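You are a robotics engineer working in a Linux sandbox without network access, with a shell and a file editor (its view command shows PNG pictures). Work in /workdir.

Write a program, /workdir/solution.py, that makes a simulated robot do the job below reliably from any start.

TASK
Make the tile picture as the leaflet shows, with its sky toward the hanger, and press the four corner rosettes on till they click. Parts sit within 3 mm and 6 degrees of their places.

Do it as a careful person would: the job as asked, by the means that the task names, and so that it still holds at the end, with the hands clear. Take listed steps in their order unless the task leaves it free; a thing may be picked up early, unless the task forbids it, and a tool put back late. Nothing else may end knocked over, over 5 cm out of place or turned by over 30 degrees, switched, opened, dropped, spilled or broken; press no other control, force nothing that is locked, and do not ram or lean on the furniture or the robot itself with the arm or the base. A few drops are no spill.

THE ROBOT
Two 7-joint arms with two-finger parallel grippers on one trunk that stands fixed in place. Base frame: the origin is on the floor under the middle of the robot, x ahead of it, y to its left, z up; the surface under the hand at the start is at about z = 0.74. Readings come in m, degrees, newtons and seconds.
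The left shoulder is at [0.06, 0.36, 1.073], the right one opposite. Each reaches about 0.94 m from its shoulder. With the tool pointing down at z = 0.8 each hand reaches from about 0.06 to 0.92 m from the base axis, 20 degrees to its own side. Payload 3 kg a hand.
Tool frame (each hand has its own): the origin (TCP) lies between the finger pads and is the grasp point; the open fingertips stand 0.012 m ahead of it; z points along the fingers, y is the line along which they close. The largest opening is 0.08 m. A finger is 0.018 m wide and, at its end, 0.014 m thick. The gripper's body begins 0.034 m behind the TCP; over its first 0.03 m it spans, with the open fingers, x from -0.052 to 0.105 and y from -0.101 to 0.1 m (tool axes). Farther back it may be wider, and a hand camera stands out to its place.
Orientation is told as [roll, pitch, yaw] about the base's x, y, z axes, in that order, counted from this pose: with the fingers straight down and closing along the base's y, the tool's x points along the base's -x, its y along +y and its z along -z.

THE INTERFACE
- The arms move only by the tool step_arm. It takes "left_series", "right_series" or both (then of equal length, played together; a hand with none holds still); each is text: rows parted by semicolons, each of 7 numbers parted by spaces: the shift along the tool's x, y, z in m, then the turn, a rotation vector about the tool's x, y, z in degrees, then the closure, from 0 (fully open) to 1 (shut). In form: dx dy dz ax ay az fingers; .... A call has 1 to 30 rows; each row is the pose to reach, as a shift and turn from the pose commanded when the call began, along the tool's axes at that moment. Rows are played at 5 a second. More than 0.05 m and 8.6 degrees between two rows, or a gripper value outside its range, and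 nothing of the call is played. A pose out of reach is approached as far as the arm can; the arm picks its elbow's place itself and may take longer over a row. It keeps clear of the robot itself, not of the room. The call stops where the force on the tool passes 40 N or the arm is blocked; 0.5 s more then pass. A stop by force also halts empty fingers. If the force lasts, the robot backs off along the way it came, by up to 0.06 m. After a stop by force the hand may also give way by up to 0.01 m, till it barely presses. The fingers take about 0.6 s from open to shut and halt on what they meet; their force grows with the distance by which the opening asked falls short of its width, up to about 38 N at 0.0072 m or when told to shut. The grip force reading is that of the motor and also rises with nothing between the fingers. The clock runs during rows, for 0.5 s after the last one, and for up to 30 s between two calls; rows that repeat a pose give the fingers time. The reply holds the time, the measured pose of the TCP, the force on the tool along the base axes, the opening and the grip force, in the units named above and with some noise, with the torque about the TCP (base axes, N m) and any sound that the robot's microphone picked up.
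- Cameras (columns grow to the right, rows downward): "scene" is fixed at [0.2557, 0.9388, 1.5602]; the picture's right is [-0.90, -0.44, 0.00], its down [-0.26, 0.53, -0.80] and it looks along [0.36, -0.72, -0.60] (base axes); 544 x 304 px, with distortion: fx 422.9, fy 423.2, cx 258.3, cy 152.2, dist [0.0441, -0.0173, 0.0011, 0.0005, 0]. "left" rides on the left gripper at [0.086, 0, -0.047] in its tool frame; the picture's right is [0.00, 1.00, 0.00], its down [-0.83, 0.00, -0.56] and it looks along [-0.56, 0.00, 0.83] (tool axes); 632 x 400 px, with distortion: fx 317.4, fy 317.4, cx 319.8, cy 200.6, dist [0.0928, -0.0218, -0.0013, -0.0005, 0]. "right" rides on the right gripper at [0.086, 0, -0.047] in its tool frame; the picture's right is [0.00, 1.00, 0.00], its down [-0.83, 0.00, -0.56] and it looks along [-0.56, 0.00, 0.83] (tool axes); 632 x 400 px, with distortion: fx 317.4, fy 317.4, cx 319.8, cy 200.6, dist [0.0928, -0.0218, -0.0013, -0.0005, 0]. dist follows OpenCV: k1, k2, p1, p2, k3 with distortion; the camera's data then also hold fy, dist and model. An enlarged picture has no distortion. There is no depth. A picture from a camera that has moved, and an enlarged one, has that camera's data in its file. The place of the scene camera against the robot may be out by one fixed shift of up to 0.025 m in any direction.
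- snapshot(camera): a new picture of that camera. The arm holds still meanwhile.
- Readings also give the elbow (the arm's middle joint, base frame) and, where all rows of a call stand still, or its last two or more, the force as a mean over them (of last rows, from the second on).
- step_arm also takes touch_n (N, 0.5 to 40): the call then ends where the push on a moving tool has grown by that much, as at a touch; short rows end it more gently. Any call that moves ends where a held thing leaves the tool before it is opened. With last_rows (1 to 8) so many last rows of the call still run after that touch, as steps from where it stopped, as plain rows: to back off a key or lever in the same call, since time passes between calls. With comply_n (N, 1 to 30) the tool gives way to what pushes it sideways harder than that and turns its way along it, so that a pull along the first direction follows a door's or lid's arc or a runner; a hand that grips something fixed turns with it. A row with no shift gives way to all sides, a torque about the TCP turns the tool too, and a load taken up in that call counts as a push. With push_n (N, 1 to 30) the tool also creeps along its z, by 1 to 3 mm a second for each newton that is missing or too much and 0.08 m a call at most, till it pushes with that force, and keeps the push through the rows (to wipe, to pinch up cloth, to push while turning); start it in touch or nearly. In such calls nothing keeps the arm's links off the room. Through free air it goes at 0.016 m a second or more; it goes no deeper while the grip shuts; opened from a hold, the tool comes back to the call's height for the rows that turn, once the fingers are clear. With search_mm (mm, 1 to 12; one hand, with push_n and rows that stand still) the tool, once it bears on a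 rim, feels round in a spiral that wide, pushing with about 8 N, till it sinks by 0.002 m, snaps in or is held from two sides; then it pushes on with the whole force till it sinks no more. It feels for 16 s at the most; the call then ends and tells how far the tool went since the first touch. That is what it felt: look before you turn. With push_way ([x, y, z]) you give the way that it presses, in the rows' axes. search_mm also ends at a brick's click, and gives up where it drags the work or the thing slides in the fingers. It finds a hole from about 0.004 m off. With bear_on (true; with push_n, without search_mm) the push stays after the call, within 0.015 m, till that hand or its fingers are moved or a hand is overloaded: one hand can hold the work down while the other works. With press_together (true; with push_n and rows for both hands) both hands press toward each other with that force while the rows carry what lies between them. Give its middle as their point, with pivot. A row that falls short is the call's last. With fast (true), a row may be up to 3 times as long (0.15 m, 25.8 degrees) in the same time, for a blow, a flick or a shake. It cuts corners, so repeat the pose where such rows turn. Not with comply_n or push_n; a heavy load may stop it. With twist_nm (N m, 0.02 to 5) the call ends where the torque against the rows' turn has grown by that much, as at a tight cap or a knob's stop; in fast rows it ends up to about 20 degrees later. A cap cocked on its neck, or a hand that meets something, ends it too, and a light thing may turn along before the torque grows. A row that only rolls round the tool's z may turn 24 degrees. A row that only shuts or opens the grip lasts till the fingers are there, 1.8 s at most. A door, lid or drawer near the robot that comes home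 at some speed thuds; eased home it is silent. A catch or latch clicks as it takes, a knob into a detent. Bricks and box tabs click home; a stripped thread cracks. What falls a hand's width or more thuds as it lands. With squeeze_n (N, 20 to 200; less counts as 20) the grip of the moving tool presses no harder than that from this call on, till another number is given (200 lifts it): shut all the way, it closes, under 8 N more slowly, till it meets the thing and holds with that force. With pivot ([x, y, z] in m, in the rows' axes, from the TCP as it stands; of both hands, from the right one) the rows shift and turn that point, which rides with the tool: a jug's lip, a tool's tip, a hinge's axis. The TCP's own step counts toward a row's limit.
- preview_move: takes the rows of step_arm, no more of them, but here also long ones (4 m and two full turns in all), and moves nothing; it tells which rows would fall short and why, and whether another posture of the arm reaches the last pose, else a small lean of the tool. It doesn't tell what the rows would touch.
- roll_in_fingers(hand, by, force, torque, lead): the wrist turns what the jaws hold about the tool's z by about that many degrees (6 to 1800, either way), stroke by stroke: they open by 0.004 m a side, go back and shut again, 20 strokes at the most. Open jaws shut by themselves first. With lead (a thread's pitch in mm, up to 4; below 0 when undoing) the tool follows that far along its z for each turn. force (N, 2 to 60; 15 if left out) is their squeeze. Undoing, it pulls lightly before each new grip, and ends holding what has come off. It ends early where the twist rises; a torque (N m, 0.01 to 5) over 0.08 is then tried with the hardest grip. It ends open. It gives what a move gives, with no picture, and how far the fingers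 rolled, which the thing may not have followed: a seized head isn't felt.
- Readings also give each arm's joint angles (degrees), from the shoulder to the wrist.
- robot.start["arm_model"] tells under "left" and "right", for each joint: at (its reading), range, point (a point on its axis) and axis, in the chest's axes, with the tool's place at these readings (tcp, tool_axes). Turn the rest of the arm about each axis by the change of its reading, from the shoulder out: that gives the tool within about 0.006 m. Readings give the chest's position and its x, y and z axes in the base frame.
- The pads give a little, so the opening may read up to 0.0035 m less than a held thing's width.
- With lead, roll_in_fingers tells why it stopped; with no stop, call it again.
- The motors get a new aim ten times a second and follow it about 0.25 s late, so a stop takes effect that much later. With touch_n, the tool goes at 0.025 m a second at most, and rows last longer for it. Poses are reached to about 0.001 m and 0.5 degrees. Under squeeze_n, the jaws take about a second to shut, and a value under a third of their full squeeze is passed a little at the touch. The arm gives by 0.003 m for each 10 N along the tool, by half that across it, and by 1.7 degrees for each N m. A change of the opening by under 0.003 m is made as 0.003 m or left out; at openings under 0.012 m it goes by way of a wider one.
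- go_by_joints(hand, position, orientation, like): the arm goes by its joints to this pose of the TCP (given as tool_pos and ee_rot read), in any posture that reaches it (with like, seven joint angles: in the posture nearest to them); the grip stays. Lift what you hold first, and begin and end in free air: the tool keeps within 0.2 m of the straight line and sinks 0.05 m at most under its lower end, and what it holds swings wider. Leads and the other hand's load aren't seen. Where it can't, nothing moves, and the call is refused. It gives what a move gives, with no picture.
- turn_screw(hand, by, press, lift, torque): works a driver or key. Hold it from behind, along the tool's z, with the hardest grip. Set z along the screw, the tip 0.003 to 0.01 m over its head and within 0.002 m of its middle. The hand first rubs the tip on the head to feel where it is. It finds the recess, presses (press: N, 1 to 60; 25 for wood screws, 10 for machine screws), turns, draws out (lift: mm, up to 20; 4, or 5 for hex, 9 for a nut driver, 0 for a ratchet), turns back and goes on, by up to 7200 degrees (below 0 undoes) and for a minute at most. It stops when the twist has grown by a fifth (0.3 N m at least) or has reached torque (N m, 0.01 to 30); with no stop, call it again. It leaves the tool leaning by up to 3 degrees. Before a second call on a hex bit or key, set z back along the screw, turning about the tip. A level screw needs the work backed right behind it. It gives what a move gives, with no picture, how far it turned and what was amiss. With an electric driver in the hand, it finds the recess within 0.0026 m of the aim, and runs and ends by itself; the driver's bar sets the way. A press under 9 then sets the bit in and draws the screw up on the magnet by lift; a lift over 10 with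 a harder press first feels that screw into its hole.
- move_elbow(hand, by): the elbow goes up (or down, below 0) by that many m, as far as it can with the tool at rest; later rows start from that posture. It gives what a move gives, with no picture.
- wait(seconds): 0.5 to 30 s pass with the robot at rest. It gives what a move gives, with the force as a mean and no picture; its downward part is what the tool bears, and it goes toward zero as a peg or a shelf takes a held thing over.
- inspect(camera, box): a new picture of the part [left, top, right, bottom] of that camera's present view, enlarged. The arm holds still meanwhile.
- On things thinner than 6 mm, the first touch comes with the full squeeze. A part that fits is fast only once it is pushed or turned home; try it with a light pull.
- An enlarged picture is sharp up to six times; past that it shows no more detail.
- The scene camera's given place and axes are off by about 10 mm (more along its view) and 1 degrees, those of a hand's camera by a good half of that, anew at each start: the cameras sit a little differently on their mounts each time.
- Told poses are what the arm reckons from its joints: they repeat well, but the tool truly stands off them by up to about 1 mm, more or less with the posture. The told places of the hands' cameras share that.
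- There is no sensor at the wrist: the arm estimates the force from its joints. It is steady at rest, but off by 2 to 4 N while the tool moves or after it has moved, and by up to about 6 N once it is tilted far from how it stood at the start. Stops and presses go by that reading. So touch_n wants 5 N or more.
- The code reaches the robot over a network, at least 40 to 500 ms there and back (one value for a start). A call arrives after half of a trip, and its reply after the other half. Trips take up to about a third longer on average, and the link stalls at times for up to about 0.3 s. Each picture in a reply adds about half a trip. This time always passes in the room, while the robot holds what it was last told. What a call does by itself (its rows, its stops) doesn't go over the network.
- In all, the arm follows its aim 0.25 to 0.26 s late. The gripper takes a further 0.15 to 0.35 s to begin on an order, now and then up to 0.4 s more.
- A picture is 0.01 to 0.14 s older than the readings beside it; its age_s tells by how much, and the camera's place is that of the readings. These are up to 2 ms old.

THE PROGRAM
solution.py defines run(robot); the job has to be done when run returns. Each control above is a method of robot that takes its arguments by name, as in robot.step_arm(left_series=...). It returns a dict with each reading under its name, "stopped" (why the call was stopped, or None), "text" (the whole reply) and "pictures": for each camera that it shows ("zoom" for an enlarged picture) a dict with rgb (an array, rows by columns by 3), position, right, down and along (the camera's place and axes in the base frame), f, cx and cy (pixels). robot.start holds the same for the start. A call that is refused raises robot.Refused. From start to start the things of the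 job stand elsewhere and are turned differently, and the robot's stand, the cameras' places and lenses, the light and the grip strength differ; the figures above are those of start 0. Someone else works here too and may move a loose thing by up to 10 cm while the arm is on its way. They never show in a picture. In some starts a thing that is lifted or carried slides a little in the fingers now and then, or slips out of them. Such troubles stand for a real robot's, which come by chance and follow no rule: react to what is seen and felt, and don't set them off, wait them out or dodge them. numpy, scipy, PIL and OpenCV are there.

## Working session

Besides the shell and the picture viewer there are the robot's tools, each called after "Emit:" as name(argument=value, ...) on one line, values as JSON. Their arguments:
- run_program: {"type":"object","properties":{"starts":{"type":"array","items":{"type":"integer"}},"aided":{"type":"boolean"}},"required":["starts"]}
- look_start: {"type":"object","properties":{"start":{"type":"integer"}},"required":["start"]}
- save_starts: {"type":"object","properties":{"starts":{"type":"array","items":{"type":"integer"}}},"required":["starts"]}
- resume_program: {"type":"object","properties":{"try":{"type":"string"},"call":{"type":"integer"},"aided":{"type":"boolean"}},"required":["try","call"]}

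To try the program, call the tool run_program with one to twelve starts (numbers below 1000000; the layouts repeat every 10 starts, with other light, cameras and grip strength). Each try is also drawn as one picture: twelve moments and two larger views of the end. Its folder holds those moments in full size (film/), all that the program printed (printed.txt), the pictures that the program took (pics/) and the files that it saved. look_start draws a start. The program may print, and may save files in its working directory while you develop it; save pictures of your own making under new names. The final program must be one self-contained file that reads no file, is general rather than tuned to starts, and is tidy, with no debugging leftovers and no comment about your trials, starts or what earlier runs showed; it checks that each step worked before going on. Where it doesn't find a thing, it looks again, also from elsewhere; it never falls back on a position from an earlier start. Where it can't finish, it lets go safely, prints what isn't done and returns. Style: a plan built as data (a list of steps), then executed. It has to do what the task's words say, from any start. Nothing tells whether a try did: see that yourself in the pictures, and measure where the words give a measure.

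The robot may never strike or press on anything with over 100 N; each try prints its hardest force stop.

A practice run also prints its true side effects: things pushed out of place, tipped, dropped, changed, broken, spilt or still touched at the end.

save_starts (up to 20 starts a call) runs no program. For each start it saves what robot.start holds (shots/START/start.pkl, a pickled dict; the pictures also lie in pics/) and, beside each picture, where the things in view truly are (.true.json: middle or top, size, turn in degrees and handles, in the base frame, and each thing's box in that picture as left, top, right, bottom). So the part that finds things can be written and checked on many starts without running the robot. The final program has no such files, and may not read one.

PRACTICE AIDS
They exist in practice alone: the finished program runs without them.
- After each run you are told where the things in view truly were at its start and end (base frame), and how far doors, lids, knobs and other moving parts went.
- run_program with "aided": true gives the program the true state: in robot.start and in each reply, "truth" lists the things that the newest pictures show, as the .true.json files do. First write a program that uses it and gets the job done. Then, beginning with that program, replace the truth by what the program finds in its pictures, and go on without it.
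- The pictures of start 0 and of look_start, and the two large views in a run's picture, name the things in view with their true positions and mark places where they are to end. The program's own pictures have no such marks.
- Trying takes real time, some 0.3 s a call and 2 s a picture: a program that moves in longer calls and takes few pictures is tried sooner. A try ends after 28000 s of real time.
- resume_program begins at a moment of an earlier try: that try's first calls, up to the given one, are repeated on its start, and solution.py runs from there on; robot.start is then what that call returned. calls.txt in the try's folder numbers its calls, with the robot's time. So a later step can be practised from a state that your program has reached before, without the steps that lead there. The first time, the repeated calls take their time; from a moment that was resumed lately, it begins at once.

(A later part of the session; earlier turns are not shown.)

```bash
cd /workdir/dev; cat src/40_hands.py src/50_world.py
```

```text
# ---------------------------------------------------------------- the hands

DOWN = frame(pitch=180)
FULL_OPENING, FINGERTIP, FINGER_THICKNESS = 80.0, 12.0, 14.0
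PAD_GIVE = 0.7                           # the opening reads this much under a held width
WRIST_BACK, WRIST_ASIDE = 207.0, 88.0    # from the TCP to the middle of the wrist
FULL_REACH, PICK_REACH, WORK_REACH = 717.0, 714.0, 700.0   # from the shoulder to the wrist
WRIST_MIDDLE, WRIST_RANGE = 45.0, 150.0
HAND_BODY = np.vstack([
    grid(span(-22, 22, 11), span(-101, 101, 11), [-34]), grid((-32, 32), span(-95, 95, 11), [-50]),
    grid((-52, -40), (-14, 0, 14), (-34, -72)), grid((40, 56, 72), (-14, 0, 14), [-48]),
    grid([88], (-14, 0, 14), [-34]), grid([105], (-14, 0, 14), (-48, -64))])


def tool_pose(x, y, z, yaw, lean=0.0):
    """A positive lean lifts the camera and points the fingers toward its side."""
    return frame(x, y, z, 0, lean, yaw) @ DOWN


def finger_points(narrow, wide):
    """The underside of the fingers, over all openings from narrow to wide."""
    across = span(narrow / 2 + 1.5, wide / 2 + FINGER_THICKNESS, 3)
    one = np.vstack([grid(span(-6.5, 6.5, 3.3), across, [FINGERTIP]),
                     grid((-9, 9), across, (FINGERTIP - 2.5, 2, -8)),
                     grid((-11, 0, 11), [wide / 2 + 24], [-22])])
    return np.vstack([one, one * (1, -1, 1)])


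def hand_points(narrow, wide):
    return np.vstack([finger_points(narrow, wide), HAND_BODY])


def finger_shape(gap):
    shape = Shape("fingers", 0)
    for side in (-1, 1):
        shape.solid(np.vstack([grid((-11, 11), side * (gap / 2 + np.array([-1.5, 15.5])), [13]),
                               grid((-14, 14), side * (gap / 2 + np.array([-1.5, 36])), [-45])]))
    return shape


def raised(pose, by):
    return frame(z=by) @ pose


class Hand:
    """One arm with its gripper and camera."""

    def __init__(self, robot, side):
        self.robot, self.side, self.sign = robot, side, 1 if side == "left" else -1
        chest = 1000 * np.array(robot.start["chest position"])
        self.shoulder = chest + 1000 * np.array(robot.start["arm_model"][side]["point"][0])
        self.rest = tool_pose(self.shoulder[0] + 560, self.shoulder[1] + self.sign * 170, 1030, 0)
        self.read(robot.start)
        self.aim = self.pose    # the pose that the arm was last told
        self.closure = max(0.0, 1 - self.gap / FULL_OPENING)
        self.told_mount = inv(self.pose) @ camera_pose(robot.start["pictures"][side])
        self.mount_error = np.eye(4)
        self.held = self.hold = self.width = None   # the thing, its pose in the tool, the grip's width

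    def read(self, reply):
        self.reply = reply
        position, turn = reply[f"{self.side}_tool_pos"], reply[f"{self.side}_ee_rot"]
        self.pose = frame(*(1000 * np.array(position)), *turn) @ DOWN
        self.gap = 1000 * reply[f"{self.side}_finger_gap"]
        self.joints = np.array(reply[f"{self.side}_joint angles"])

    def bearing(self, pose):
        x, y = pose[:2, 3] - self.shoulder[:2]
        return np.degrees(np.arctan2(y, x))

    def wrist_turn(self, pose):
        """How far the last joint is from the middle of its range."""
        return wrap(heading(pose @ DOWN) - self.bearing(pose) + self.sign * WRIST_MIDDLE)

    def reach(self, pose):
        to_flange = apply(pose, (0, 0, -WRIST_BACK)) - self.shoulder
        along = to_flange @ pose[:3, 2]
        return np.hypot(along, norm(to_flange - along * pose[:3, 2]) - WRIST_ASIDE)

    def can_reach(self, pose, limit):
        return 330 < self.reach(pose) <= limit and abs(self.wrist_turn(pose)) <= WRIST_RANGE

    def path(self, start, end, step=36.0):
        """Poses from start to end that ease in and out, stay in reach and don't overturn the wrist."""
        ends = []
        for pose in (start, end):
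            roll, pitch, _ = Rotation.from_matrix((pose @ DOWN)[:3, :3]).as_euler("xyz", degrees=True)
            yaw = self.wrist_turn(pose) + self.bearing(pose) - self.sign * WRIST_MIDDLE
            ends.append(np.r_[pose[:3, 3], roll, pitch, yaw])
        change = ends[1] - ends[0]
        count = int(np.ceil(max(norm(change[:3]) / step, norm(change[3:]) / 7.5, 1)))
        pace = np.minimum(np.minimum(np.arange(1, count + 3), np.arange(count + 2, 0, -1)), 2.0)
        poses = []
        for share in np.cumsum(pace) / pace.sum():
            pose = frame(*(ends[0] + share * change)) @ DOWN
            while self.reach(pose) > FULL_REACH:
                inward = self.shoulder[:2] - pose[:2, 3]
                pose[:2, 3] += inward / norm(inward)
            poses.append(pose)
        return poses

    def play(self, poses, **options):
        """Go through the poses. Returns why the arm stopped early, or None."""
        for first in range(0, len(poses), 20):
            part = poses[first:first + 20]
            twists = [to_twist(inv(self.aim) @ pose) for pose in part]
            rows = [np.r_[t[:3] / 1000, np.degrees(t[3:]), self.closure] for t in twists]
            series = ";".join(" ".join(f"{value:.5f}" for value in row) for row in rows)
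            self.read(self.robot.step_arm(**{f"{self.side}_series": series}, **options))
            stopped = self.reply["stopped"] or ("out of reach" if self.heard("out of reach") else None)
            miss = to_twist(inv(part[-1]) @ self.pose)
            if stopped or (abs(miss) > spread(2.5, 2.5, 2.5, 1.5, 1.5, 1.5)).any():
                self.aim = self.pose
            else:
                self.aim = part[-1] @ from_twist(miss * (0 if options else 0.3))
            self.check_grip()
            if stopped:
                return stopped
        return None

    def move(self, pose, step=36.0, **options):
        return self.play(self.path(self.aim, pose, step), **options)

    def unwind(self):
        """Go to rest by the joints, into the posture that the arm began in."""
        turn = Rotation.from_matrix((self.rest @ DOWN)[:3, :3]).as_euler("xyz", degrees=True)
        self.read(self.robot.go_by_joints(
            hand=self.side, position=(self.rest[:3, 3] / 1000).tolist(), orientation=turn.tolist(),
            like=list(self.robot.start[f"{self.side}_joint angles"])))
        self.aim = self.pose
        self.check_grip()

    def check_grip(self):
        if self.held:
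            self.held.pose = self.pose @ self.hold
            if self.gap < self.width - 3:
                name, self.held = self.held.shape.name, None
                raise Trouble(f"the {name} left the fingers")

    def set_opening(self, opening):
        self.closure = float(np.clip(1 - opening / FULL_OPENING, 0, 1))
        self.play([self.aim] * 3)

    def release(self, opening):
        self.held = None
        self.set_opening(opening)

    def push_down(self, force, rows):
        """Push straight down, giving way to the sides. True if something clicked home."""
        self.play([self.aim] * rows, push_n=force, comply_n=2 + force / 30,
                  push_way=(-self.aim[2, :3]).tolist())
        return self.heard("snap") or self.heard("click")

    def heard(self, sound):
        return sound in self.reply["text"].lower()

    def look(self):
        picture = self.robot.snapshot(camera=self.side)["pictures"][self.side]
        told = camera_pose(picture)
        self.pose = told @ inv(self.told_mount)
        riders = [Thing(finger_shape(self.gap), self.pose)]
        if self.held:
            self.held.pose = self.pose @ self.hold
            riders.append(Thing(self.held.shape, self.held.pose))
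        return View(picture, told @ self.mount_error, riders)

    def looking_at(self, point, yaw, lean, away):
        """The tool pose that puts the point in the picture, a little over its middle."""
        pose = tool_pose(0, 0, 0, yaw, lean)
        pose[:3, 3] = point - apply(pose @ self.told_mount, (0, -0.1 * away, away))
        return pose


# ---------------------------------------------------------------- what lies where

NOMINAL_TABLE = 740.0
LYING = spread(5, 5, 0.7, 0.3, 0.3, 8)      # doubt about a thing that lies flat on the table
UNCALIBRATED = spread(8, 8, 5, 1, 1, 8)
FREE = spread(5, 5, 3, 6, 6, 8)
PROPPED = spread(4, 4, 1, 2, 2, 8)


def footprints(things):
    """Each solid as its middle, its radius, the sides of its ground plan and its top."""
    found = []
    for thing in things:
        for solid in thing.shape.solids:
            corners = apply(thing.pose, solid)
            middle = corners[:, :2].mean(axis=0)
            found.append((middle, norm(corners[:, :2] - middle, axis=1).max(),
                          ConvexHull(corners[:, :2]).equations, corners[:, 2].max()))
    return found


def outside(points, sides):
    """How far the points lie outside a convex ground plan; below 0 inside."""
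    return (points[..., :2] @ sides[:, :2].T + sides[:, 2]).max(axis=-1)


def lift_needed(points, obstacles, table, margin):
    """How far the points must rise to be over the table and over all that is within margin."""
    lift = table - points[:, 2].min()
    low, high = points[:, :2].min(axis=0) - margin, points[:, :2].max(axis=0) + margin
    for middle, radius, sides, top in obstacles:
        if (middle + radius > low).all() and (middle - radius < high).all():
            over = outside(points, sides) < margin
            if over.any():
                lift = max(lift, top - points[over, 2].min())
    return lift


def calibrate(hand, views, things, table):
    """Adjust the camera's mount, the things and the table's height to the views of one hand."""
    slack = spread(0.4, 0.4, 0.4, 0.08, 0.08, 0.08)
    told = [view.pose @ inv(hand.mount_error) for view in views]
    doubt = np.r_[spread(6, 6, 6, 0.8, 0.8, 0.8), 1.5, np.tile(slack, len(views)),
                  np.tile(spread(10, 10, 1, 1, 1, 10)[[0, 1, 5]], len(things))]
    state = np.zeros(len(doubt))
    state[:7] = np.r_[to_twist(hand.mount_error), table - NOMINAL_TABLE]
    seen = []
    for i, view in enumerate(views):
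        for j, thing in enumerate(things):
            if view.inside(view.project(thing.points())).mean() > 0.8:
                twin = Thing(thing.shape, thing.pose)
                others = [other for other in things if other is not thing]
                search_edges([twin], [view], others, spread(13, 13, 0, 0, 0, 2.5))
                if fit_edges([twin], [view], others, UNCALIBRATED)[0] > 0.6:
                    matrix, _ = Edges(view, [twin], others, 3).equations(1.0)
                    local = adjoint(twin.pose)
                    seen.append((i, j, inv(view.pose) @ twin.pose, local.T @ matrix @ local / 4))
    if len({i for i, *_ in seen}) < 3:
        raise Trouble(f"the {hand.side} camera saw too little to be calibrated")
    for _ in range(8):
        cameras = [pose @ from_twist(state[:6] + state[7 + 6 * i:13 + 6 * i])
                   for i, pose in enumerate(told)]
        moves = state[7 + 6 * len(views):].reshape(-1, 3)
        poses = [frame(*(t.pose[:2, 3] + m[:2]), NOMINAL_TABLE + state[6],
                       yaw=heading(t.pose) + np.degrees(m[2])) for t, m in zip(things, moves)]
        matrix, vector = np.diag(doubt ** -2.0), -state / doubt ** 2
        for i, j, in_camera, sureness in seen:
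            miss = to_twist(inv(poses[j]) @ cameras[i] @ in_camera)
            slope = np.zeros((6, len(state)))
            slope[:, :6] = slope[:, 7 + 6 * i:13 + 6 * i] = -adjoint(inv(in_camera))
            first = 7 + 6 * len(views) + 3 * j
            slope[:3, [first, first + 1, 6]], slope[5, first + 2] = poses[j][:3, :3].T, 1
            weighted = slope.T @ sureness / (1 + miss @ sureness @ miss / 20)
            matrix, vector = matrix + weighted @ slope, vector + weighted @ miss
        state += np.linalg.solve(matrix, vector)
    hand.mount_error = from_twist(state[:6])
    for view, pose in zip(views, told):
        view.pose = pose @ hand.mount_error
    for thing, pose in zip(things, poses):
        thing.pose = pose
    return NOMINAL_TABLE + state[6]


class World:
    """The table, the board, the parts that are seated on it and the loose ones."""

    def __init__(self):
        self.table, self.table_sides, self.leaflet = NOMINAL_TABLE, None, []
        self.board, self.seated, self.loose = None, {}, []

    @property
    def assembly(self):
        return [self.board, *self.seated.values()] if self.board else []

    @property
    def things(self):
        return self.assembly + self.loose

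    def obstacles(self, *but):
        return footprints([t for t in self.things + self.leaflet if t not in but])

    def lift(self, points, obstacles, margin):
        return lift_needed(points, obstacles, self.table, margin)

    def on_table(self, thing):
        return tilt(thing.pose) < 2 and abs(thing.pose[2, 3] - self.table) < 3.5

    def flat(self, pose):
        return frame(*pose[:2, 3], self.table, yaw=heading(pose))

    def confirm(self, group, views, play=4.0):
        """Fit the group anew; if the views don't bear it out, it keeps its pose."""
        lead, start, results = group[0], group[0].pose, []
        loose, lying = lead.shape is not BOARD, self.on_table(lead)
        for height in (0, 1.5, -1.5):
            shift_group(group, raised(self.flat(start) if lying else start, height))
            support, colour = settle(group, views, self.things, play, LYING if lying else PROPPED, loose)
            results.append((support, colour, lead.pose))
            if support > 0.72:
                break
        support, colour, pose = max(results, key=lambda result: result[0])
        borne_out = support > 0.5 and (colour > 0.5 or not loose)
        shift_group(group, pose if borne_out else start)
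        return borne_out

    def map_table(self, views):
        """Find the table's outline, and the foot of the leaflet that leans back behind the parts."""
        xs, ys = span(380, 1100, 4), span(-850, 850, 4)
        cells = grid(xs, ys, [self.table])
        bare, paper = np.zeros(len(cells), bool), np.zeros(len(cells), bool)
        for view in views:
            pixels = view.project(cells)
            shows = view.inside(pixels)
            u, v = pixels[shows].astype(int).T
            free = ~np.any([view.outline(t, 6) for t in view.riders + self.things], axis=0)[v, u]
            bare[shows] |= free & (view.likeness[0, v, u] > 0.6)
            paper[shows] |= free & (view.likeness[COLOUR_INDEX["white"], v, u] > 0.4)

        def largest(mask):
            mask = mask.reshape(len(xs), len(ys)).astype(np.uint8)
            mask = cv2.morphologyEx(mask, cv2.MORPH_OPEN, np.ones((2, 2), np.uint8))
            mask = cv2.morphologyEx(mask, cv2.MORPH_CLOSE, np.ones((5, 5), np.uint8))
            _, labels, stats, _ = cv2.connectedComponentsWithStats(mask)
            areas = np.r_[0, stats[1:, cv2.CC_STAT_AREA]]
            return cells[labels.ravel() == areas.argmax(), :2] if areas.max() > 150 else None

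        top = largest(bare)
        if top is None:
            raise Trouble("the table was not seen")
        self.table_sides = ConvexHull(top).equations
        sheet = largest(paper & ~bare & (outside(cells, self.table_sides) < 0))
        if sheet is not None:
            hull = ConvexHull(sheet)
            lengths = norm(np.subtract(*sheet[hull.simplices.T]), axis=1)
            *normal, offset = hull.equations[np.argmax(lengths * -hull.equations[:, 0] ** 3)]
            pose = frame(*(-offset * np.array(normal)), self.table,
                         yaw=np.degrees(np.arctan2(-normal[1], -normal[0])))
            along = apply(inv(pose), np.c_[sheet, np.zeros(len(sheet))])[:, 1]
            shape = Shape("leaflet", 0)
            for back in range(0, 150, 15):
                shape.solid(grid((back, 260), (along.min() - 15, along.max() + 15), (0, 2 * back + 25)))
            self.leaflet = [Thing(shape, pose)]

    def detect(self, group, views, count, doubt):
        """The best poses for up to count more things like the group's first."""
        lead, start, found = group[0], group[0].pose, []
        others = [t for t in self.things if t not in group]
        taken = [t for t in others if t is not self.board or not self.seated]
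        shift_group(group, frame(z=self.table))
        rest, skin = lead.pose, group_skin(group)
        for view in views:
            likeness = colour_maps(skin, view, taken + view.riders)
            for score, pose in colour_candidates(lead.shape, skin, view, likeness, rest, count + 3):
                if score > 0.52 and outside(pose[:3, 3], self.table_sides) < 20:
                    shift_group(group, pose)
                    support, colour = settle(group, [view], others, 5, doubt, lead.shape is not ROSETTE)
                    whole = view.inside(view.project(lead.points())).mean() > 0.9
                    if lead.shape is LONG_RAIL:
                        whole = whole and fills_its_length(lead, view)
                    if support > 0.55 and colour > 0.55 and whole:
                        found.append((support + 2 * colour, lead.pose))
        shift_group(group, start)
        best = []
        for score, pose in sorted(found, key=lambda pair: -pair[0]):
            if all(distance(pose, other) > 20 for _, other in best):
                best.append((score, pose))
        return best[:count]

    def find_board(self, views, doubt):
        group = self.assembly or [Thing(BOARD, np.eye(4))]
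        for _, pose in self.detect(group, views, 1, doubt):
            shift_group(group, pose)
            self.board = group[0]
            return True
        return False

    def find_missing(self, views, missing, doubt):
        """Look for loose parts of these shapes in the views; returns those still missing."""
        missing = list(missing)
        for kinds in (TILES.values(), [LONG_RAIL], [SHORT_RAIL], [ROSETTE]):
            if SHORT_RAIL in kinds and LONG_RAIL in missing:
                continue    # a piece of a long rail would pass for a short one
            found = [(score, Thing(shape, pose)) for shape in kinds if shape in missing
                     for score, pose in self.detect([Thing(shape, np.eye(4))], views,
                                                    missing.count(shape), doubt)]
            for _, thing in sorted(found, key=lambda pair: -pair[0]):
                if all(distance(thing.pose, other.pose) > 20 for other in self.loose):
                    self.loose.append(thing)
                    missing.remove(thing.shape)
        return missing

    def find_fallen(self, shape, views):
        """Look for a part that may lie any way up, also on other things. True if it is found."""
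        alike = [t for t in self.things if t is not self.board and not is_tile(t.shape) and not is_tile(shape)]
        maps = {view: colour_maps(shape.skin, view, alike + view.riders) for view in views}
        guesses = []
        for rest, view in itertools.product(shape.rests, views):
            rest = raised(shape.resting(rest), self.table)
            skin = group_skin([Thing(shape, rest)])
            for _, pose in colour_candidates(shape, skin, view, maps[view], rest, 2):
                part = Thing(shape, pose)
                showing = {other: maps[other] for other in views if other.shows(part)}
                if len(showing) > 1 and self.has_room_for(part):
                    guesses.append((tumble(part, skin, showing, view.pose[:3, 3]), part))
        tried, results = [], []
        for fit, part in sorted(guesses, key=lambda guess: -guess[0]):
            if fit < 0.4 or len(tried) == 8:
                break
            if not any(close_to(part.pose, pose, 3, 12) for pose in tried):
                tried.append(part.pose)
                results += self.fit_fallen(part, [view for view in views if view.shows(part)])
        self.results = sorted(results, key=lambda result: -result[0])
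        if results:
            self.loose.append(max(results, key=lambda result: result[0])[1])
        return bool(results)

    def fit_fallen(self, part, views):
        """The part fitted freely and, if it nearly does, lying flat; with the merit of each fit."""
        options, results = [(part, FREE, 0.0)], []
        if tilt(part.pose) < 15 and part.pose[2, 3] < self.table + 7:
            options.append((Thing(part.shape, self.flat(part.pose)), LYING, 0.06))
        for thing, doubt, bonus in options if views else ():
            support, colour = settle([thing], views, self.things, 2, doubt, part.shape is ROSETTE)
            thing.note = support, colour
            if support > 0.5 and colour > 0.45 and self.has_room_for(thing):
                results.append((support + colour + bonus, thing))
        return results

    def has_room_for(self, part):
        """Whether the part would be on the table, and not where something else is."""
        local = [(apply(inv(t.pose), part.middle), t.shape) for t in self.things + self.leaflet]
        return (outside(part.middle, self.table_sides) < 0
                and -3 < part.points()[:, 2].min() - self.table < 40
                and not any((planes @ (*point, 1)).max() < 0 for point, shape in local
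                            for planes in shape.planes))
```

```bash
cd /workdir/dev; cat src/60_plan.py
```

```text
# ---------------------------------------------------------------- the plan

# place: in the board's frame. The part goes down at the offset enter, clear of its neighbours. At
# the height slide_at it moves to the offset end, which pushes it against them, and goes on down.
# play: the least and the most that it may then be off its place. clicks: it is a push fit.
Step = namedtuple("Step", "name shape place enter end slide_at play clicks")
PICTURE = (("sun", "palm", "cloud"), ("boat", "trunk", "hut"))    # the leaflet's rows, hanger up


def build_plan():
    plan = []
    for row, names in enumerate(PICTURE):
        for column, name in enumerate(names):
            place = frame((2 * column + 1) * TILE - RECESS[0], RECESS[1] - (2 * row + 1) * TILE, FLOOR)
            plan.append(Step(f"{name} tile", TILES[name], place,
                             enter=((2, 5, 4)[column], (-2, -5)[row]),
                             end=((2, -1, -1)[column], (-2, 1)[row]), slide_at=4.5,
                             play=((-1.1, (-4, -2.5)[row]), ((4, 4, 3)[column], 1.1)), clicks=False))
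    for name, shape, x, y in (("top", LONG_RAIL, 0, 1), ("bottom", LONG_RAIL, 0, -1),
                              ("left", SHORT_RAIL, -1, 0), ("right", SHORT_RAIL, 1, 0)):
        place = frame(x * RAIL_LINE[0], y * RAIL_LINE[1], RIM, yaw=np.degrees(np.arctan2(-x, y)))
        plan.append(Step(f"{name} rail", shape, place, enter=(2 * x, 2 * y), end=(0.3 * x, 0.3 * y),
                         slide_at=10.5, play=((-2, -2), (2, 2)), clicks=False))
    for name, x, y in (("top left", -1, 1), ("top right", 1, 1),
                       ("bottom left", -1, -1), ("bottom right", 1, -1)):
        place = frame(x * RAIL_LINE[0], y * RAIL_LINE[1], RIM)
        plan.append(Step(f"{name} rosette", ROSETTE, place, enter=(2.5 * x, 2.5 * y),
                         end=(-0.7 * x, -0.7 * y), slide_at=12.5, play=((-2, -2), (2, 2)), clicks=True))
    return plan


def off_place(board, step, part):
    """How far the part is from the step's place, as a shift along the board's axes and a turn."""
    on_board = inv(board.pose) @ part.pose
    turn = wrap(heading(on_board) - heading(step.place), step.shape.symmetry)
    return on_board[:3, 3] - step.place[:3, 3], turn, tilt(on_board)


# ---------------------------------------------------------------- grasps

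# pose: of the tool in the thing's frame.
Grasp = namedtuple("Grasp", "pose width cost")
RELEASE_ROOM = 5.0


def grasp_at(x, y, tip, yaw, lean):
    """The tool over (x, y) with the lowest point of its fingers at the height tip."""
    pose = tool_pose(0, 0, 0, yaw, lean)
    pose[:2, 3] = (x, y) - apply(pose, (0, 0, FINGERTIP - 5))[:2]
    pose[2, 3] = tip - apply(pose, finger_points(0, 0))[:, 2].min()
    return pose


def part_grasps(shape, leans=(0,)):
    if shape is ROSETTE:
        yaws, middle, width, slides, tips = range(0, 360, 30), 0, 2 * HEAD, (0,), (FOOT_HEIGHT + 1.6,)
    elif is_tile(shape):
        yaws, middle, width, tips = range(0, 360, 90), 0, 2 * TILE, (3.5, 5.0)
        slides = (0, -13, 13)
    else:
        yaws, middle, width, tips = (0, 180), -LIP / 2, 2 * RAIL + LIP, (9.8,)
        slides = (0, -12, 12, -25, 25)
    grasps = []
    for yaw, slide, tip, lean in itertools.product(yaws, slides, tips, leans):
        x, y, _ = apply(frame(y=middle, yaw=yaw), (slide, 0, 0))
        cost = 0.4 * abs(slide) + 2 * (tip - tips[0]) + 0.6 * abs(lean)
        grasps.append(Grasp(grasp_at(x, y, max(tip - abs(lean) / 6, 2), yaw, lean), width, cost))
    return grasps


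def board_grasps(world):
    """The board is led by two neighbouring pegs, or by a rail that sits on it."""
    grasps, (x, y) = [], RAIL_LINE
    pairs = [((x, -DOWEL[1]), (x, DOWEL[1])), ((x, DOWEL[1]), (x, y)), ((DOWEL[0], y), (x, y))]
    for pair, sign, flip in itertools.product(pairs, grid((-1, 1), (-1, 1)), (-90, 90)):
        a, b = np.array(pair) * sign
        middle = (a + b) / 2 + 2 * sign * (a == b)
        yaw = np.degrees(np.arctan2(*(b - a)[::-1])) + flip
        grasps.append(Grasp(grasp_at(*middle, RIM + 2, yaw, 0), norm(b - a) + 2 * PEG_RADIUS, 0))
    for rail in world.seated.values():
        if rail.shape in (LONG_RAIL, SHORT_RAIL):
            on_board = inv(world.board.pose) @ rail.pose
            grasps += [g._replace(pose=on_board @ g.pose) for g in part_grasps(rail.shape)]
    return grasps


def strain(hand, pose):
    return 0.15 * max(0.0, hand.reach(pose) - 660) + 0.02 * abs(hand.wrist_turn(pose))


def pick_opening(world, grasp, pose, obstacles):
    """The widest opening with which the hand gets down to this pose, or None."""
    for room, margin in ((18, 3.0), (10, 2.0), (6, 0.8)):
        opening = min(grasp.width + room, FULL_OPENING)
        if world.lift(apply(pose, hand_points(grasp.width + 2, opening)), obstacles, margin) < -1:
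            return opening
    return None


Pick = namedtuple("Pick", "cost hand grasp opening")


def possible_picks(world, hands, thing, grasps):
    """Every way to take the thing, the easiest first."""
    obstacles, picks = world.obstacles(thing), []
    for grasp, hand in itertools.product(grasps, hands):
        pose = thing.pose @ grasp.pose
        if hand.can_reach(pose, PICK_REACH):
            opening = pick_opening(world, grasp, pose, obstacles)
            if opening:
                tight = max(0.0, 14 - (opening - grasp.width))
                picks.append(Pick(grasp.cost + strain(hand, pose) + tight, hand, grasp, opening))
    return sorted(picks, key=lambda pick: pick.cost)


def beside(world, tool, offset):
    """The pose shifted along the board's x and y."""
    return frame(*(world.board.pose[:3, :2] @ offset)) @ tool


def fall_height(world, step, tool, width, obstacles):
    """How far over its place a part has to be let go, for the fingers to have room."""
    fingers = hand_points(width, width + RELEASE_ROOM)
    at_entry, at_end = (world.lift(apply(beside(world, tool, offset), fingers), obstacles, 1.2) + 0.8
                        for offset in (step.enter, step.end))
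    return max(0.0, at_end, at_entry if at_entry > step.slide_at else 0.0)


def best_seating(world, hand, step, hold, width, obstacles, limit=WORK_REACH):
    """The cost and the part's turn for seating a part that is held so, or None."""
    options = []
    for yaw in range(0, 360, step.shape.symmetry):
        tool = world.board.pose @ step.place @ frame(yaw=yaw) @ inv(hold)
        if hand.can_reach(tool, limit) and tilt(tool @ DOWN) < 12:
            fall = fall_height(world, step, tool, width, obstacles)
            if fall <= (7.5 if is_tile(step.shape) else 1.0):
                inward = (world.board.pose[:2, 3] - tool[:2, 3]) @ tool[:2, 0]
                options.append((3 * fall + strain(hand, tool) - 0.03 * inward, frame(yaw=yaw)))
    return min(options, key=lambda option: option[0], default=None)


def seating_costs(world, hands, step, part):
    """For the hands and grasps that can seat the part well, the cost of doing so."""
    obstacles, costs = world.obstacles(part), {}
    for (i, grasp), hand in itertools.product(enumerate(part_grasps(step.shape)), hands):
        seating = best_seating(world, hand, step, inv(grasp.pose), grasp.width, obstacles)
        if seating:
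            costs[hand, i] = seating[0] + grasp.cost
    least = min(costs.values(), default=0)
    return {key: cost for key, cost in costs.items() if cost < least + 14}


def direct_pick(world, part, costs):
    """The best pick from which the same hand can seat the part, or None."""
    grasps = part_grasps(part.shape)
    picks = [pick for (hand, i), cost in costs.items()
             for pick in possible_picks(world, [hand], part, [grasps[i]._replace(cost=cost)])]
    return min(picks, key=lambda pick: pick.cost, default=None)


def free_spots(world, part, keep_clear=()):
    """Poses on the table with room round the part, nearest to it first."""
    half = abs(part.shape.corners[:, :2]).max(axis=0)
    plan = grid(span(-half[0], half[0], 12), span(-half[1], half[1], 12), [0])
    places = grid(span(440, 800, 15), span(-560, 560, 15))
    obstacles = world.obstacles(part) + list(keep_clear)
    spots = []
    for yaw in range(0, part.shape.symmetry, 30):
        points = places[:, None] + apply(frame(yaw=yaw), plan)[:, :2]
        room = -outside(points, world.table_sides).max(axis=1) - 10
        for middle, radius, sides, _ in obstacles:
            near = norm(places - middle, axis=1) < radius + part.shape.radius + 40
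            room[near] = np.minimum(room[near], outside(points[near], sides).min(axis=1))
        cost = (0.1 * norm(places - part.pose[:2, 3], axis=1) + 2 * np.maximum(32 - room, 0)
                + 0.05 * abs(wrap(yaw - heading(part.pose), part.shape.symmetry)))
        spots += [(c, x, y, yaw) for c, (x, y) in zip(cost[room > 12], places[room > 12])]
    return [(x, y, yaw) for _, x, y, yaw in sorted(spots)]


def anywhere(x, y, pose):
    return True


def good_for(world, part, costs):
    """A test for spots from which the part can go straight to its place; pose None asks roughly."""
    shoulders = np.array([hand.shoulder[:2] for hand, _ in costs])

    def useful(x, y, pose):
        if pose is None:
            return norm(shoulders - (x, y), axis=1).min() < 770
        before, part.pose = part.pose, pose
        pick = direct_pick(world, part, costs)
        part.pose = before
        return pick is not None and pick.opening > pick.grasp.width + 9

    return useful


def spot_for(world, hand, part, hold, width, spots, useful):
    """The first of the spots at which the hand can set the part down and that is useful."""
    obstacles = world.obstacles(part)
    for x, y, yaw in spots:
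        if np.hypot(*((x, y) - hand.shoulder[:2])) > 770 or not useful(x, y, None):
            continue
        for turn in range(0, 360, part.shape.symmetry):
            pose = frame(x, y, world.table, yaw=yaw + turn)
            tool = pose @ inv(hold)
            if (hand.can_reach(tool, WORK_REACH)
                    and world.lift(apply(tool, hand_points(width, width + 10)), obstacles, 5) < 0
                    and useful(x, y, pose)):
                return pose
    return None


def possible_push(world, hands, tile, step, way):
    """The hand and the poses between which shut fingers push a tile home along way, or None."""
    obstacles, options = world.obstacles(tile), []
    home = world.board.pose @ step.place
    short = (inv(home) @ tile.pose)[:2, 3] @ -way
    reach = TILE + FINGER_THICKNESS
    for hand, slide, flip, tip in itertools.product(hands, (0, -13, 13), (-90, 90), (4.0, 7.0, 11.5)):
        yaw = np.degrees(np.arctan2(way[1], way[0])) + flip
        start, end = (home @ grasp_at(*(slide * way[::-1] - back * way), tip, yaw, 0)
                      for back in (reach + short + 5, reach - 0.5))
        if hand.can_reach(end, PICK_REACH) and all(
                world.lift(apply(tool, hand_points(0, 0)), obstacles, 1.2) < -0.8 for tool in (start, end)):
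            options.append((abs(slide) + 4 * tip + strain(hand, end), hand, start, end))
    return min(options, key=lambda option: option[0])[1:] if options else None


def board_in_reach(hands, pose, steps, limit):
    """Whether some hand can work on the place of each step with the board at this pose."""
    places = apply(pose, [step.place[:3, 3] for step in steps])
    shoulders = np.array([hand.shoulder for hand in hands])
    aside = norm(places[:, None, :2] - shoulders[:, :2], axis=2).min(axis=1) - WRIST_ASIDE
    below = shoulders[0, 2] - places[:, 2] - WRIST_BACK - 15
    return np.hypot(aside, below).max() <= limit


def board_ground(pose):
    return apply(pose, BOARD.corners)


def board_move(world, hands, steps):
    """The cheapest way to draw the board into reach: pick, goal, swept ground, parts in the way."""
    start, options = world.board.pose, []
    for dx, dy, yaw in grid(span(-200, 0, 10), span(-140, 140, 14), span(-45, 45, 15)):
        goal = frame(dx, dy) @ start @ frame(yaw=yaw)
        if (board_in_reach(hands, goal, steps, WORK_REACH - 14)
                and outside(board_ground(goal), world.table_sides).max() < -25):
            options.append((np.hypot(dx, dy) + 0.8 * abs(yaw), goal))
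    moves = []
    for cost, goal in sorted(options, key=lambda option: option[0])[:300]:
        halfway = start @ from_twist(to_twist(inv(start) @ goal) / 2)
        ground = np.vstack([board_ground(pose) for pose in (start, halfway, goal)])
        sides = ConvexHull(ground[:, :2]).equations
        at_goal = ConvexHull(np.vstack([board_ground(halfway), board_ground(goal)])[:, :2]).equations
        in_way = [t for t in world.loose if world.on_table(t)
                  and outside(apply(t.pose, t.shape.edges[:, :3]), at_goal).min() < 14]
        moves.append((cost + 70 * len(in_way), goal, sides, in_way))
    for _, goal, sides, in_way in sorted(moves, key=lambda move: move[0]):
        for pick in possible_picks(world, hands, world.board, board_grasps(world)):
            obstacles = world.obstacles(*world.assembly, *in_way)
            tools = pick.hand.path(start @ pick.grasp.pose, goal @ pick.grasp.pose, 10)
            points = hand_points(pick.grasp.width, pick.opening)
            if (pick.hand.can_reach(tools[-1], WORK_REACH)
                    and all(world.lift(apply(tool, points), obstacles, 3) < 0 for tool in tools)):
                return pick, goal, (goal[:2, 3], 400.0, sides, world.table + RIM), in_way
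    raise Trouble("there is no way to draw the board into reach")
```

```bash
cd /workdir/dev; cat src/70_job.py
```

```text
# ---------------------------------------------------------------- the job

CLEARANCE = 12.0     # over everything under the hand's way
OVERVIEWS = ((700, 150), (680, 420))    # x, and y toward the hand's own side
MORE_VIEWS = ((560, 250), (780, 280), (600, 0))
SETBACKS_A_STEP = 8
CLICK_FORCE = 30.0
AIMS = [0.65 * k ** 0.5 * np.array([np.cos(2.4 * k), np.sin(2.4 * k)]) for k in range(9)]  # a spiral


class Job:
    def __init__(self, robot, plan):
        self.robot, self.plan = robot, plan
        self.hands = [Hand(robot, "right"), Hand(robot, "left")]
        self.world = World()
        self.clicked = set()
        self.aims = {step.name: itertools.cycle(AIMS) for step in plan}
        self.calibrated = self.up_to_date = False

    @property
    def steps_left(self):
        return [step for step in self.plan if step.name not in self.world.seated
                or step.clicks and step.name not in self.clicked]

    @property
    def holder(self):
        return next((hand for hand in self.hands if hand.held), None)

    # ------------------------------------------------------------ getting about

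    def go(self, hand, pose):
        """Take the hand to a pose over the top of everything, with the other hand out of the way."""
        for other in self.hands:
            if other is not hand and distance(other.pose, other.rest) > 30:
                self.travel(other, other.rest)
        self.travel(hand, pose)

    def travel(self, hand, pose):
        stopped = hand.play(self.route(hand, pose))
        if stopped == "out of reach" and distance(hand.pose, pose) > 3:
            hand.move(raised(hand.aim, max(0.0, self.world.table + 180 - hand.pose[2, 3])))
            hand.unwind()
            stopped = hand.play(self.route(hand, pose))
        if stopped and norm(hand.pose[:3, 3] - pose[:3, 3]) > 3:
            raise Trouble(f"the {hand.side} hand did not get through: {stopped}")

    def route(self, hand, pose):
        points = hand_points(0, max(hand.gap, FULL_OPENING * (1 - hand.closure)))
        if hand.held:
            points = np.vstack([points, apply(hand.hold, hand.held.shape.edges[::2, :3])])
        obstacles = self.world.obstacles(hand.held)
        start, end = hand.aim, pose
        if not close_to(start, end, 12, 9):
            lifts = [(self.world.lift(apply(at, points), obstacles, 10) + CLEARANCE, at[2, 3])
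                     for at in [start] + hand.path(start, end, 18)]
            if max(lift for lift, _ in lifts) > 0:
                level = max(lift + z for lift, z in lifts)
                start, end = (raised(p, max(0.0, level - p[2, 3])) for p in (start, end))
        poses = []
        for a, b in ((hand.aim, start), (start, end), (end, pose)):
            if not np.allclose(a, b, atol=1e-3):
                poses += hand.path(a, b)
        return poses + [pose]

    def look_at(self, hand, point, away, lean=18.0, yaw=None):
        """A view of the point, with the wrist turned as little from yaw as reach allows."""
        yaw = heading(hand.aim @ DOWN) if yaw is None else yaw
        obstacles = self.world.obstacles(hand.held)
        for turn, more in itertools.product((0, -20, 20, -45, 45, -90, 90, 135, -135, 180), (0, -15, 15)):
            pose = hand.looking_at(point, yaw + turn, lean + more, away)
            if (hand.can_reach(pose, PICK_REACH)
                    and self.world.lift(apply(pose, hand_points(0, 80)), obstacles, 10) < -15):
                self.go(hand, pose)
                return hand.look()
        raise Trouble(f"the {hand.side} hand cannot look there")

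    def overview(self, hand, x, y):
        if not hand.held:
            hand.closure = 0.0
        return self.look_at(hand, np.array([x, hand.sign * y, self.world.table]), 390, 18, 0)

    # ------------------------------------------------------------ finding things

    def missing_shapes(self):
        missing = [step.shape for step in self.plan]
        for thing in [*self.world.seated.values(), *self.world.loose]:
            missing.remove(thing.shape)
        return missing

    def get_bearings(self):
        """Find the kit, and use it to measure how each camera sits on its hand."""
        world = self.world = World()
        views = {hand: [self.overview(hand, x, y) for x, y in OVERVIEWS] for hand in self.hands}
        overviews = [view for hand in self.hands for view in views[hand]]
        world.map_table(overviews)
        world.find_board(overviews, UNCALIBRATED)
        world.find_missing(overviews, self.missing_shapes(), UNCALIBRATED)
        targets = [t for t in world.things if t.shape is not ROSETTE]
        if not targets:
            raise Trouble("none of the kit was seen")
        heights = []
        for hand in self.hands[::-1]:
            near = min(targets, key=lambda t: distance(t.pose, frame(640, hand.sign * 150)))
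            facing = hand.bearing(near.pose)
            views[hand] += [
                self.look_at(hand, near.pose[:3, 3], away, lean, facing - hand.sign * turn)
                for turn, lean, away in ((180, 24, 230), (90, -8, 240), (0, 28, 220), (-85, -8, 240))]
            heights.append(calibrate(hand, views[hand], world.things, world.table))
            world.table = np.mean(heights)
        self.calibrated = True
        world.map_table([view for hand in self.hands for view in views[hand]])
        self.up_to_date = self.take_stock(overviews)

    def take_stock(self, views):
        """Check what is known against the views, and look for the rest. True if all is found."""
        world = self.world
        carried = [hand.held for hand in self.hands]
        for thing in [t for t in world.loose if t not in carried]:
            whole = [v for v in views if v.visible(thing.points(), thing, []).mean() > 0.3
                     and v.inside(v.project(thing.points())).all()]
            if whole and not world.confirm([thing], whole):
                world.loose.remove(thing)
        if not (world.board and world.confirm(world.assembly, views) or world.find_board(views, LYING)):
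            return False
        return not world.find_missing(views, self.missing_shapes(), LYING)

    def survey(self):
        """Look over the table, from more and more places, until everything is accounted for."""
        views = []
        places = [(hand, x, y) for spots in (OVERVIEWS, MORE_VIEWS)
                  for hand in sorted(self.hands, key=lambda h: -distance(h.pose, h.rest))
                  for x, y in spots]
        for count, place in enumerate(places, 1):
            views.append(self.overview(*place))
            if count >= 2 * len(OVERVIEWS) and self.take_stock(views):
                break
        if not self.world.board:
            raise Trouble("the board was not found")
        self.up_to_date = True

    def look_at_board(self, hand, turn=0.0):
        """A view of the whole board, with the board fitted to it."""
        world = self.world
        yaw = heading(hand.aim @ DOWN) + turn
        view = self.look_at(hand, apply(world.board.pose, (0, 0, RIM)), 215, 12, yaw)
        if not world.confirm(world.assembly, [view], 8):
            raise Trouble("the board is not where it was")
        return view

    # ------------------------------------------------------------ taking and setting down

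    def take(self, thing, choose):
        """Take a thing by the pick that choose() gives. False if a close look leaves no such pick."""
        world = self.world
        group = world.assembly if thing is world.board else [thing]
        seen_by = None
        for _ in range(5):
            pick = choose()
            if pick is None:
                return False
            hand, tool = pick.hand, thing.pose @ pick.grasp.pose
            over = raised(tool, 55)
            hand.closure = 1 - pick.opening / FULL_OPENING
            if seen_by is hand and close_to(hand.pose, over, 12, 17):
                break
            self.go(hand, over)
            if not world.confirm(group, [hand.look()]):
                raise Trouble(f"the {thing.shape.name} is not where it was")
            seen_by = hand
        else:
            raise Trouble(f"the {thing.shape.name} does not look the same twice")
        hand.move(raised(tool, thing.points()[:, 2].max() + 5 - apply(tool, (0, 0, FINGERTIP))[2]))
        if hand.move(tool, 3, touch_n=10) and hand.pose[2, 3] > tool[2, 3] + 1.5:
            hand.move(over)
            raise Trouble(f"the fingers met something over the {thing.shape.name}")
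        hand.set_opening(0)
        if abs(hand.gap - pick.grasp.width + PAD_GIVE) > 2.5:
            hand.set_opening(pick.opening)
            hand.move(over)
            raise Trouble(f"the fingers did not close on the {thing.shape.name}")
        seen, planned = inv(hand.pose) @ thing.pose, inv(pick.grasp.pose)
        hand.hold = frame(seen[0, 3] - planned[0, 3], 0, seen[2, 3] - planned[2, 3]) @ planned
        hand.held, hand.width = thing, hand.gap
        return True

    def measure_hold(self, hand, view):
        """See how the part sits in the fingers: as it was taken, or slid and turned between them."""
        part = hand.held
        view.riders = view.riders[:1]
        carrier, best = Thing(part.shape, part.pose), (0.0, None)
        roll = 4 if part.shape is ROSETTE else 0.6
        for ranges, pitch in ((spread(3, 0, 3, 0, 0, 0), 0.1), (spread(4, 0, 4, 0, 7, 0), 3),
                              (spread(12, 0, 9, 0, 18, 0), 4)):
            carrier.pose = part.pose
            search_edges([carrier], [view], [], ranges, hand.hold)
            support, _ = fit_edges([carrier], [view], [], spread(4, 0.6, 1.5, 0.3, pitch, roll), hand.hold)
            if support > best[0] + 0.1:
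                best = support, carrier.pose
        if best[0] < 0.45:
            raise Trouble(f"the {part.shape.name} cannot be made out in the fingers")
        hand.hold = inv(hand.pose) @ best[1]
        part.pose = hand.pose @ hand.hold
        view.riders.append(Thing(part.shape, part.pose))

    def set_down(self, hand, pose):
        """Set the held part down on the table at this pose."""
        part = hand.held
        self.go(hand, raised(pose, 25) @ inv(hand.hold))
        self.measure_hold(hand, hand.look())
        tool = pose @ inv(hand.hold)
        hand.move(raised(tool, 8))
        hand.move(raised(tool, -0.8), 2, touch_n=8)
        if hand.pose[2, 3] > tool[2, 3] + 4:
            hand.move(raised(tool, 50))
            raise Trouble(f"the {part.shape.name} met something over its spot")
        hand.release(hand.width + 10)
        part.pose = self.world.flat(part.pose)
        hand.move(raised(hand.aim, 45))

    def put_aside(self, hand):
        world, part = self.world, hand.held
        spot = spot_for(world, hand, part, hand.hold, hand.width, free_spots(world, part), anywhere)
        if spot is None:
            raise Trouble(f"there is no room to set the {part.shape.name} down")
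        self.set_down(hand, spot)

    def move_part(self, part, useful, keep_clear=()):
        """Put a part at another spot on the table, leaning the hand if it lies far away."""
        world = self.world
        grasps = part_grasps(part.shape, (0, 8, 15, 22, 28, 33, 37, -8, -15, -21, -26))
        chosen = []

        def choose():
            spots = free_spots(world, part, keep_clear)
            for pick in possible_picks(world, self.hands, part, grasps)[:40]:
                hold = inv(pick.grasp.pose)
                spot = spot_for(world, pick.hand, part, hold, pick.grasp.width, spots, useful)
                if spot is not None:
                    chosen[:] = pick.hand, spot
                    return pick
            return None

        if not self.take(part, choose):
            raise Trouble(f"there is no way to move the {part.shape.name}")
        self.set_down(*chosen)

    def bring_board_near(self):
        """Draw the board to where the hands reach all its places, clearing its way first."""
        world = self.world
        for _ in range(8):
            if board_in_reach(self.hands, world.board.pose, self.steps_left, WORK_REACH - 5):
                return
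            pick, goal, ground, in_way = board_move(world, self.hands, self.steps_left)
            if in_way:
                self.move_part(in_way[0], anywhere, [ground])
                continue
            self.take(world.board, lambda: pick)
            hand, tool = pick.hand, goal @ inv(pick.hand.hold)
            hand.held = None
            hand.move(raised(tool, hand.aim[2, 3] - tool[2, 3]), 8)
            shift_group(world.assembly, world.flat(hand.pose @ hand.hold))
            hand.release(pick.opening)
            hand.move(raised(hand.aim, 45))
            self.look_at_board(hand)
        raise Trouble("the board does not come into reach")

    # ------------------------------------------------------------ seating

    def fetch(self, step):
        """Get a part for the step into a hand that can seat it."""
        world = self.world
        for _ in range(4):
            parts = [t for t in world.loose if t.shape is step.shape]
            parts = [t for t in parts if not world.on_table(t)] or parts
            if not parts:
                raise Trouble(f"no {step.shape.name} was found")
            costs = seating_costs(world, self.hands, step, parts[0])
            if not costs:
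                raise Trouble(f"no hand has room to seat the {step.name}")
            picks = {part: direct_pick(world, part, costs) for part in parts}
            part = min(parts, key=lambda t: picks[t].cost if picks[t]
                       else 1000 + distance(t.pose, world.board.pose))
            if picks[part] is None:
                self.move_part(part, good_for(world, part, costs))
            elif self.take(part, lambda: direct_pick(world, part, costs)):
                return
        raise Trouble(f"the {step.name} could not be taken")

    def hover(self, hand, step):
        """Measure the held part and the board from over its place. Gives the tool's pose there."""
        world, part = self.world, hand.held
        for attempt in range(4):
            seating = best_seating(world, hand, step, hand.hold, hand.width + PAD_GIVE,
                                   world.obstacles(part), PICK_REACH)
            if seating is None:
                return None
            tool = world.board.pose @ step.place @ seating[1] @ inv(hand.hold)
            if attempt and close_to(hand.pose, raised(tool, 27), 5, 4):
                return tool
            self.go(hand, raised(tool, 27))
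            view = hand.look()
            self.measure_hold(hand, view)
            if not world.confirm(world.assembly, [view]):
                raise Trouble("the board is not where it was")
        raise Trouble(f"the {step.name} does not stay put in the fingers")

    def seat(self, hand, step):
        world, part = self.world, hand.held
        for _ in range(4):
            tool = self.hover(hand, step)
            if tool is None:
                self.put_aside(hand)
                raise Trouble(f"the {step.name} has to be taken anew")
            if self.lower(hand, step, beside(world, tool, next(self.aims[step.name]))):
                break
            hand.move(raised(hand.aim, tool[2, 3] + 27 - hand.aim[2, 3]))
        else:
            raise Trouble(f"the {step.name} did not go down into its place")
        if step.clicks and hand.push_down(CLICK_FORCE, 14):
            self.clicked.add(step.name)
        hand.release(hand.width + PAD_GIVE + RELEASE_ROOM)
        part.pose = tool @ hand.hold
        world.loose.remove(part)
        world.seated[step.name] = part
        hand.move(raised(hand.aim, 30), 15)

    def lower(self, hand, step, tool):
        """Take the held part down to where it can be let go or pressed on. False if it is blocked."""
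        world = self.world
        fall = fall_height(world, step, tool, hand.width + PAD_GIVE, world.obstacles(hand.held))
        entry, end = beside(world, tool, step.enter), beside(world, tool, step.end)
        slide_at = max(step.slide_at, fall)

        def down_to(height):
            return hand.pose[2, 3] < tool[2, 3] + height + 2

        hand.move(raised(entry, 14 if is_tile(step.shape) else 22))
        hand.move(raised(entry, slide_at), 2, touch_n=9)
        if not down_to(slide_at):
            return False
        hand.move(raised(end, slide_at), 2)
        if not is_tile(step.shape):
            if hand.push_down(8, 9):
                self.clicked.add(step.name)
            return down_to(2 if step.clicks else 0.5)
        if not fall:
            hand.move(raised(end, -0.3), 2, touch_n=9)
        return fall > 0 or down_to(-0.3)

    def press_again(self, step):
        """Press a rosette that stands on its pin with the tips of the shut fingers."""
        world = self.world
        knob = world.board.pose @ step.place
        options = [(hand, knob @ grasp_at(0, 0, KNOB_TOP, yaw, 0))
                   for hand in self.hands for yaw in range(0, 360, 45)]
        hand, tool = min((o for o in options if o[0].can_reach(o[1], FULL_REACH)), key=lambda o: strain(*o))
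        hand.closure = 1.0
        self.go(hand, raised(tool, 14))
        hand.move(tool, 2, touch_n=8)
        if hand.push_down(CLICK_FORCE, 14):
            self.clicked.add(step.name)
        hand.move(raised(hand.aim, 30))
        if step.name not in self.clicked:
            raise Trouble(f"the {step.name} did not click")
        return hand

    def sits(self, step, view):
        """Fit a seated part to the view; True if it is in its place."""
        world, part = self.world, self.world.seated[step.name]
        start = part.pose
        search_edges([part], [view], world.things, spread(5, 5, 0, 0, 0, 5))
        support, _ = fit_edges([part], [view], world.things, spread(4, 4, 1, 1, 1, 6))
        shift, turn, lean = off_place(world.board, step, part)
        low, high = step.play
        if support < 0.45:
            part.pose = start
            return False
        if (shift[:2] < low).any() or (shift[:2] > high).any() or abs(shift[2]) > 2 or abs(turn) > 5 or lean > 3:
            return False
        on_board = inv(world.board.pose) @ part.pose
        part.pose = world.board.pose @ frame(*on_board[:2, 3], step.place[2, 3], yaw=heading(on_board))
        return True

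    def review(self, hand, steps):
        """Look whether these steps' parts are in place; those that are not count as loose again."""
        for turn in (0, 90, 90):
            view = self.look_at_board(hand, turn)
            steps = [step for step in steps if not self.sits(step, view)]
            if not steps:
                return
        for step in steps:
            self.world.loose.append(self.world.seated.pop(step.name))
            self.clicked.discard(step.name)
        raise Trouble(f"the {steps[0].name} does not sit right")

    # ------------------------------------------------------------ all of it

    def advance(self, step):
        world = self.world
        if self.holder and self.holder.held.shape is not step.shape:
            self.put_aside(self.holder)
        if step.name in world.seated:
            hand = self.press_again(step)
        else:
            if not self.holder:
                self.bring_board_near()
                self.fetch(step)
            hand = self.holder
            self.seat(hand, step)
        tiles = [s for s in self.plan if is_tile(s.shape) and s.name in world.seated]
        self.review(hand, tiles if is_tile(step.shape) else [step])

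    def execute(self):
        setbacks = dict.fromkeys((step.name for step in self.plan), 0)
        while self.steps_left and max(setbacks.values()) < SETBACKS_A_STEP:
            step = self.steps_left[0]
            try:
                if not self.calibrated:
                    self.get_bearings()
                elif not self.up_to_date:
                    self.survey()
                else:
                    self.advance(step)
            except (Trouble, self.robot.Refused) as trouble:
                print(f"{step.name}: {trouble}")
                setbacks[step.name] += 1
                self.up_to_date = False
        self.withdraw()
        left = ", ".join(step.name for step in self.steps_left)
        print(f"Not done: {left}." if left else "The picture is made and its rosettes have clicked.")

    def withdraw(self):
        """Let go of what is held, and take both hands clear."""
        for hand in self.hands:
            try:
                if hand.held:
                    self.put_aside(hand)
                self.travel(hand, hand.rest)
            except (Trouble, self.robot.Refused) as trouble:
                print(f"withdrawing: {trouble}")


def run(robot):
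    Job(robot, build_plan()).execute()
```

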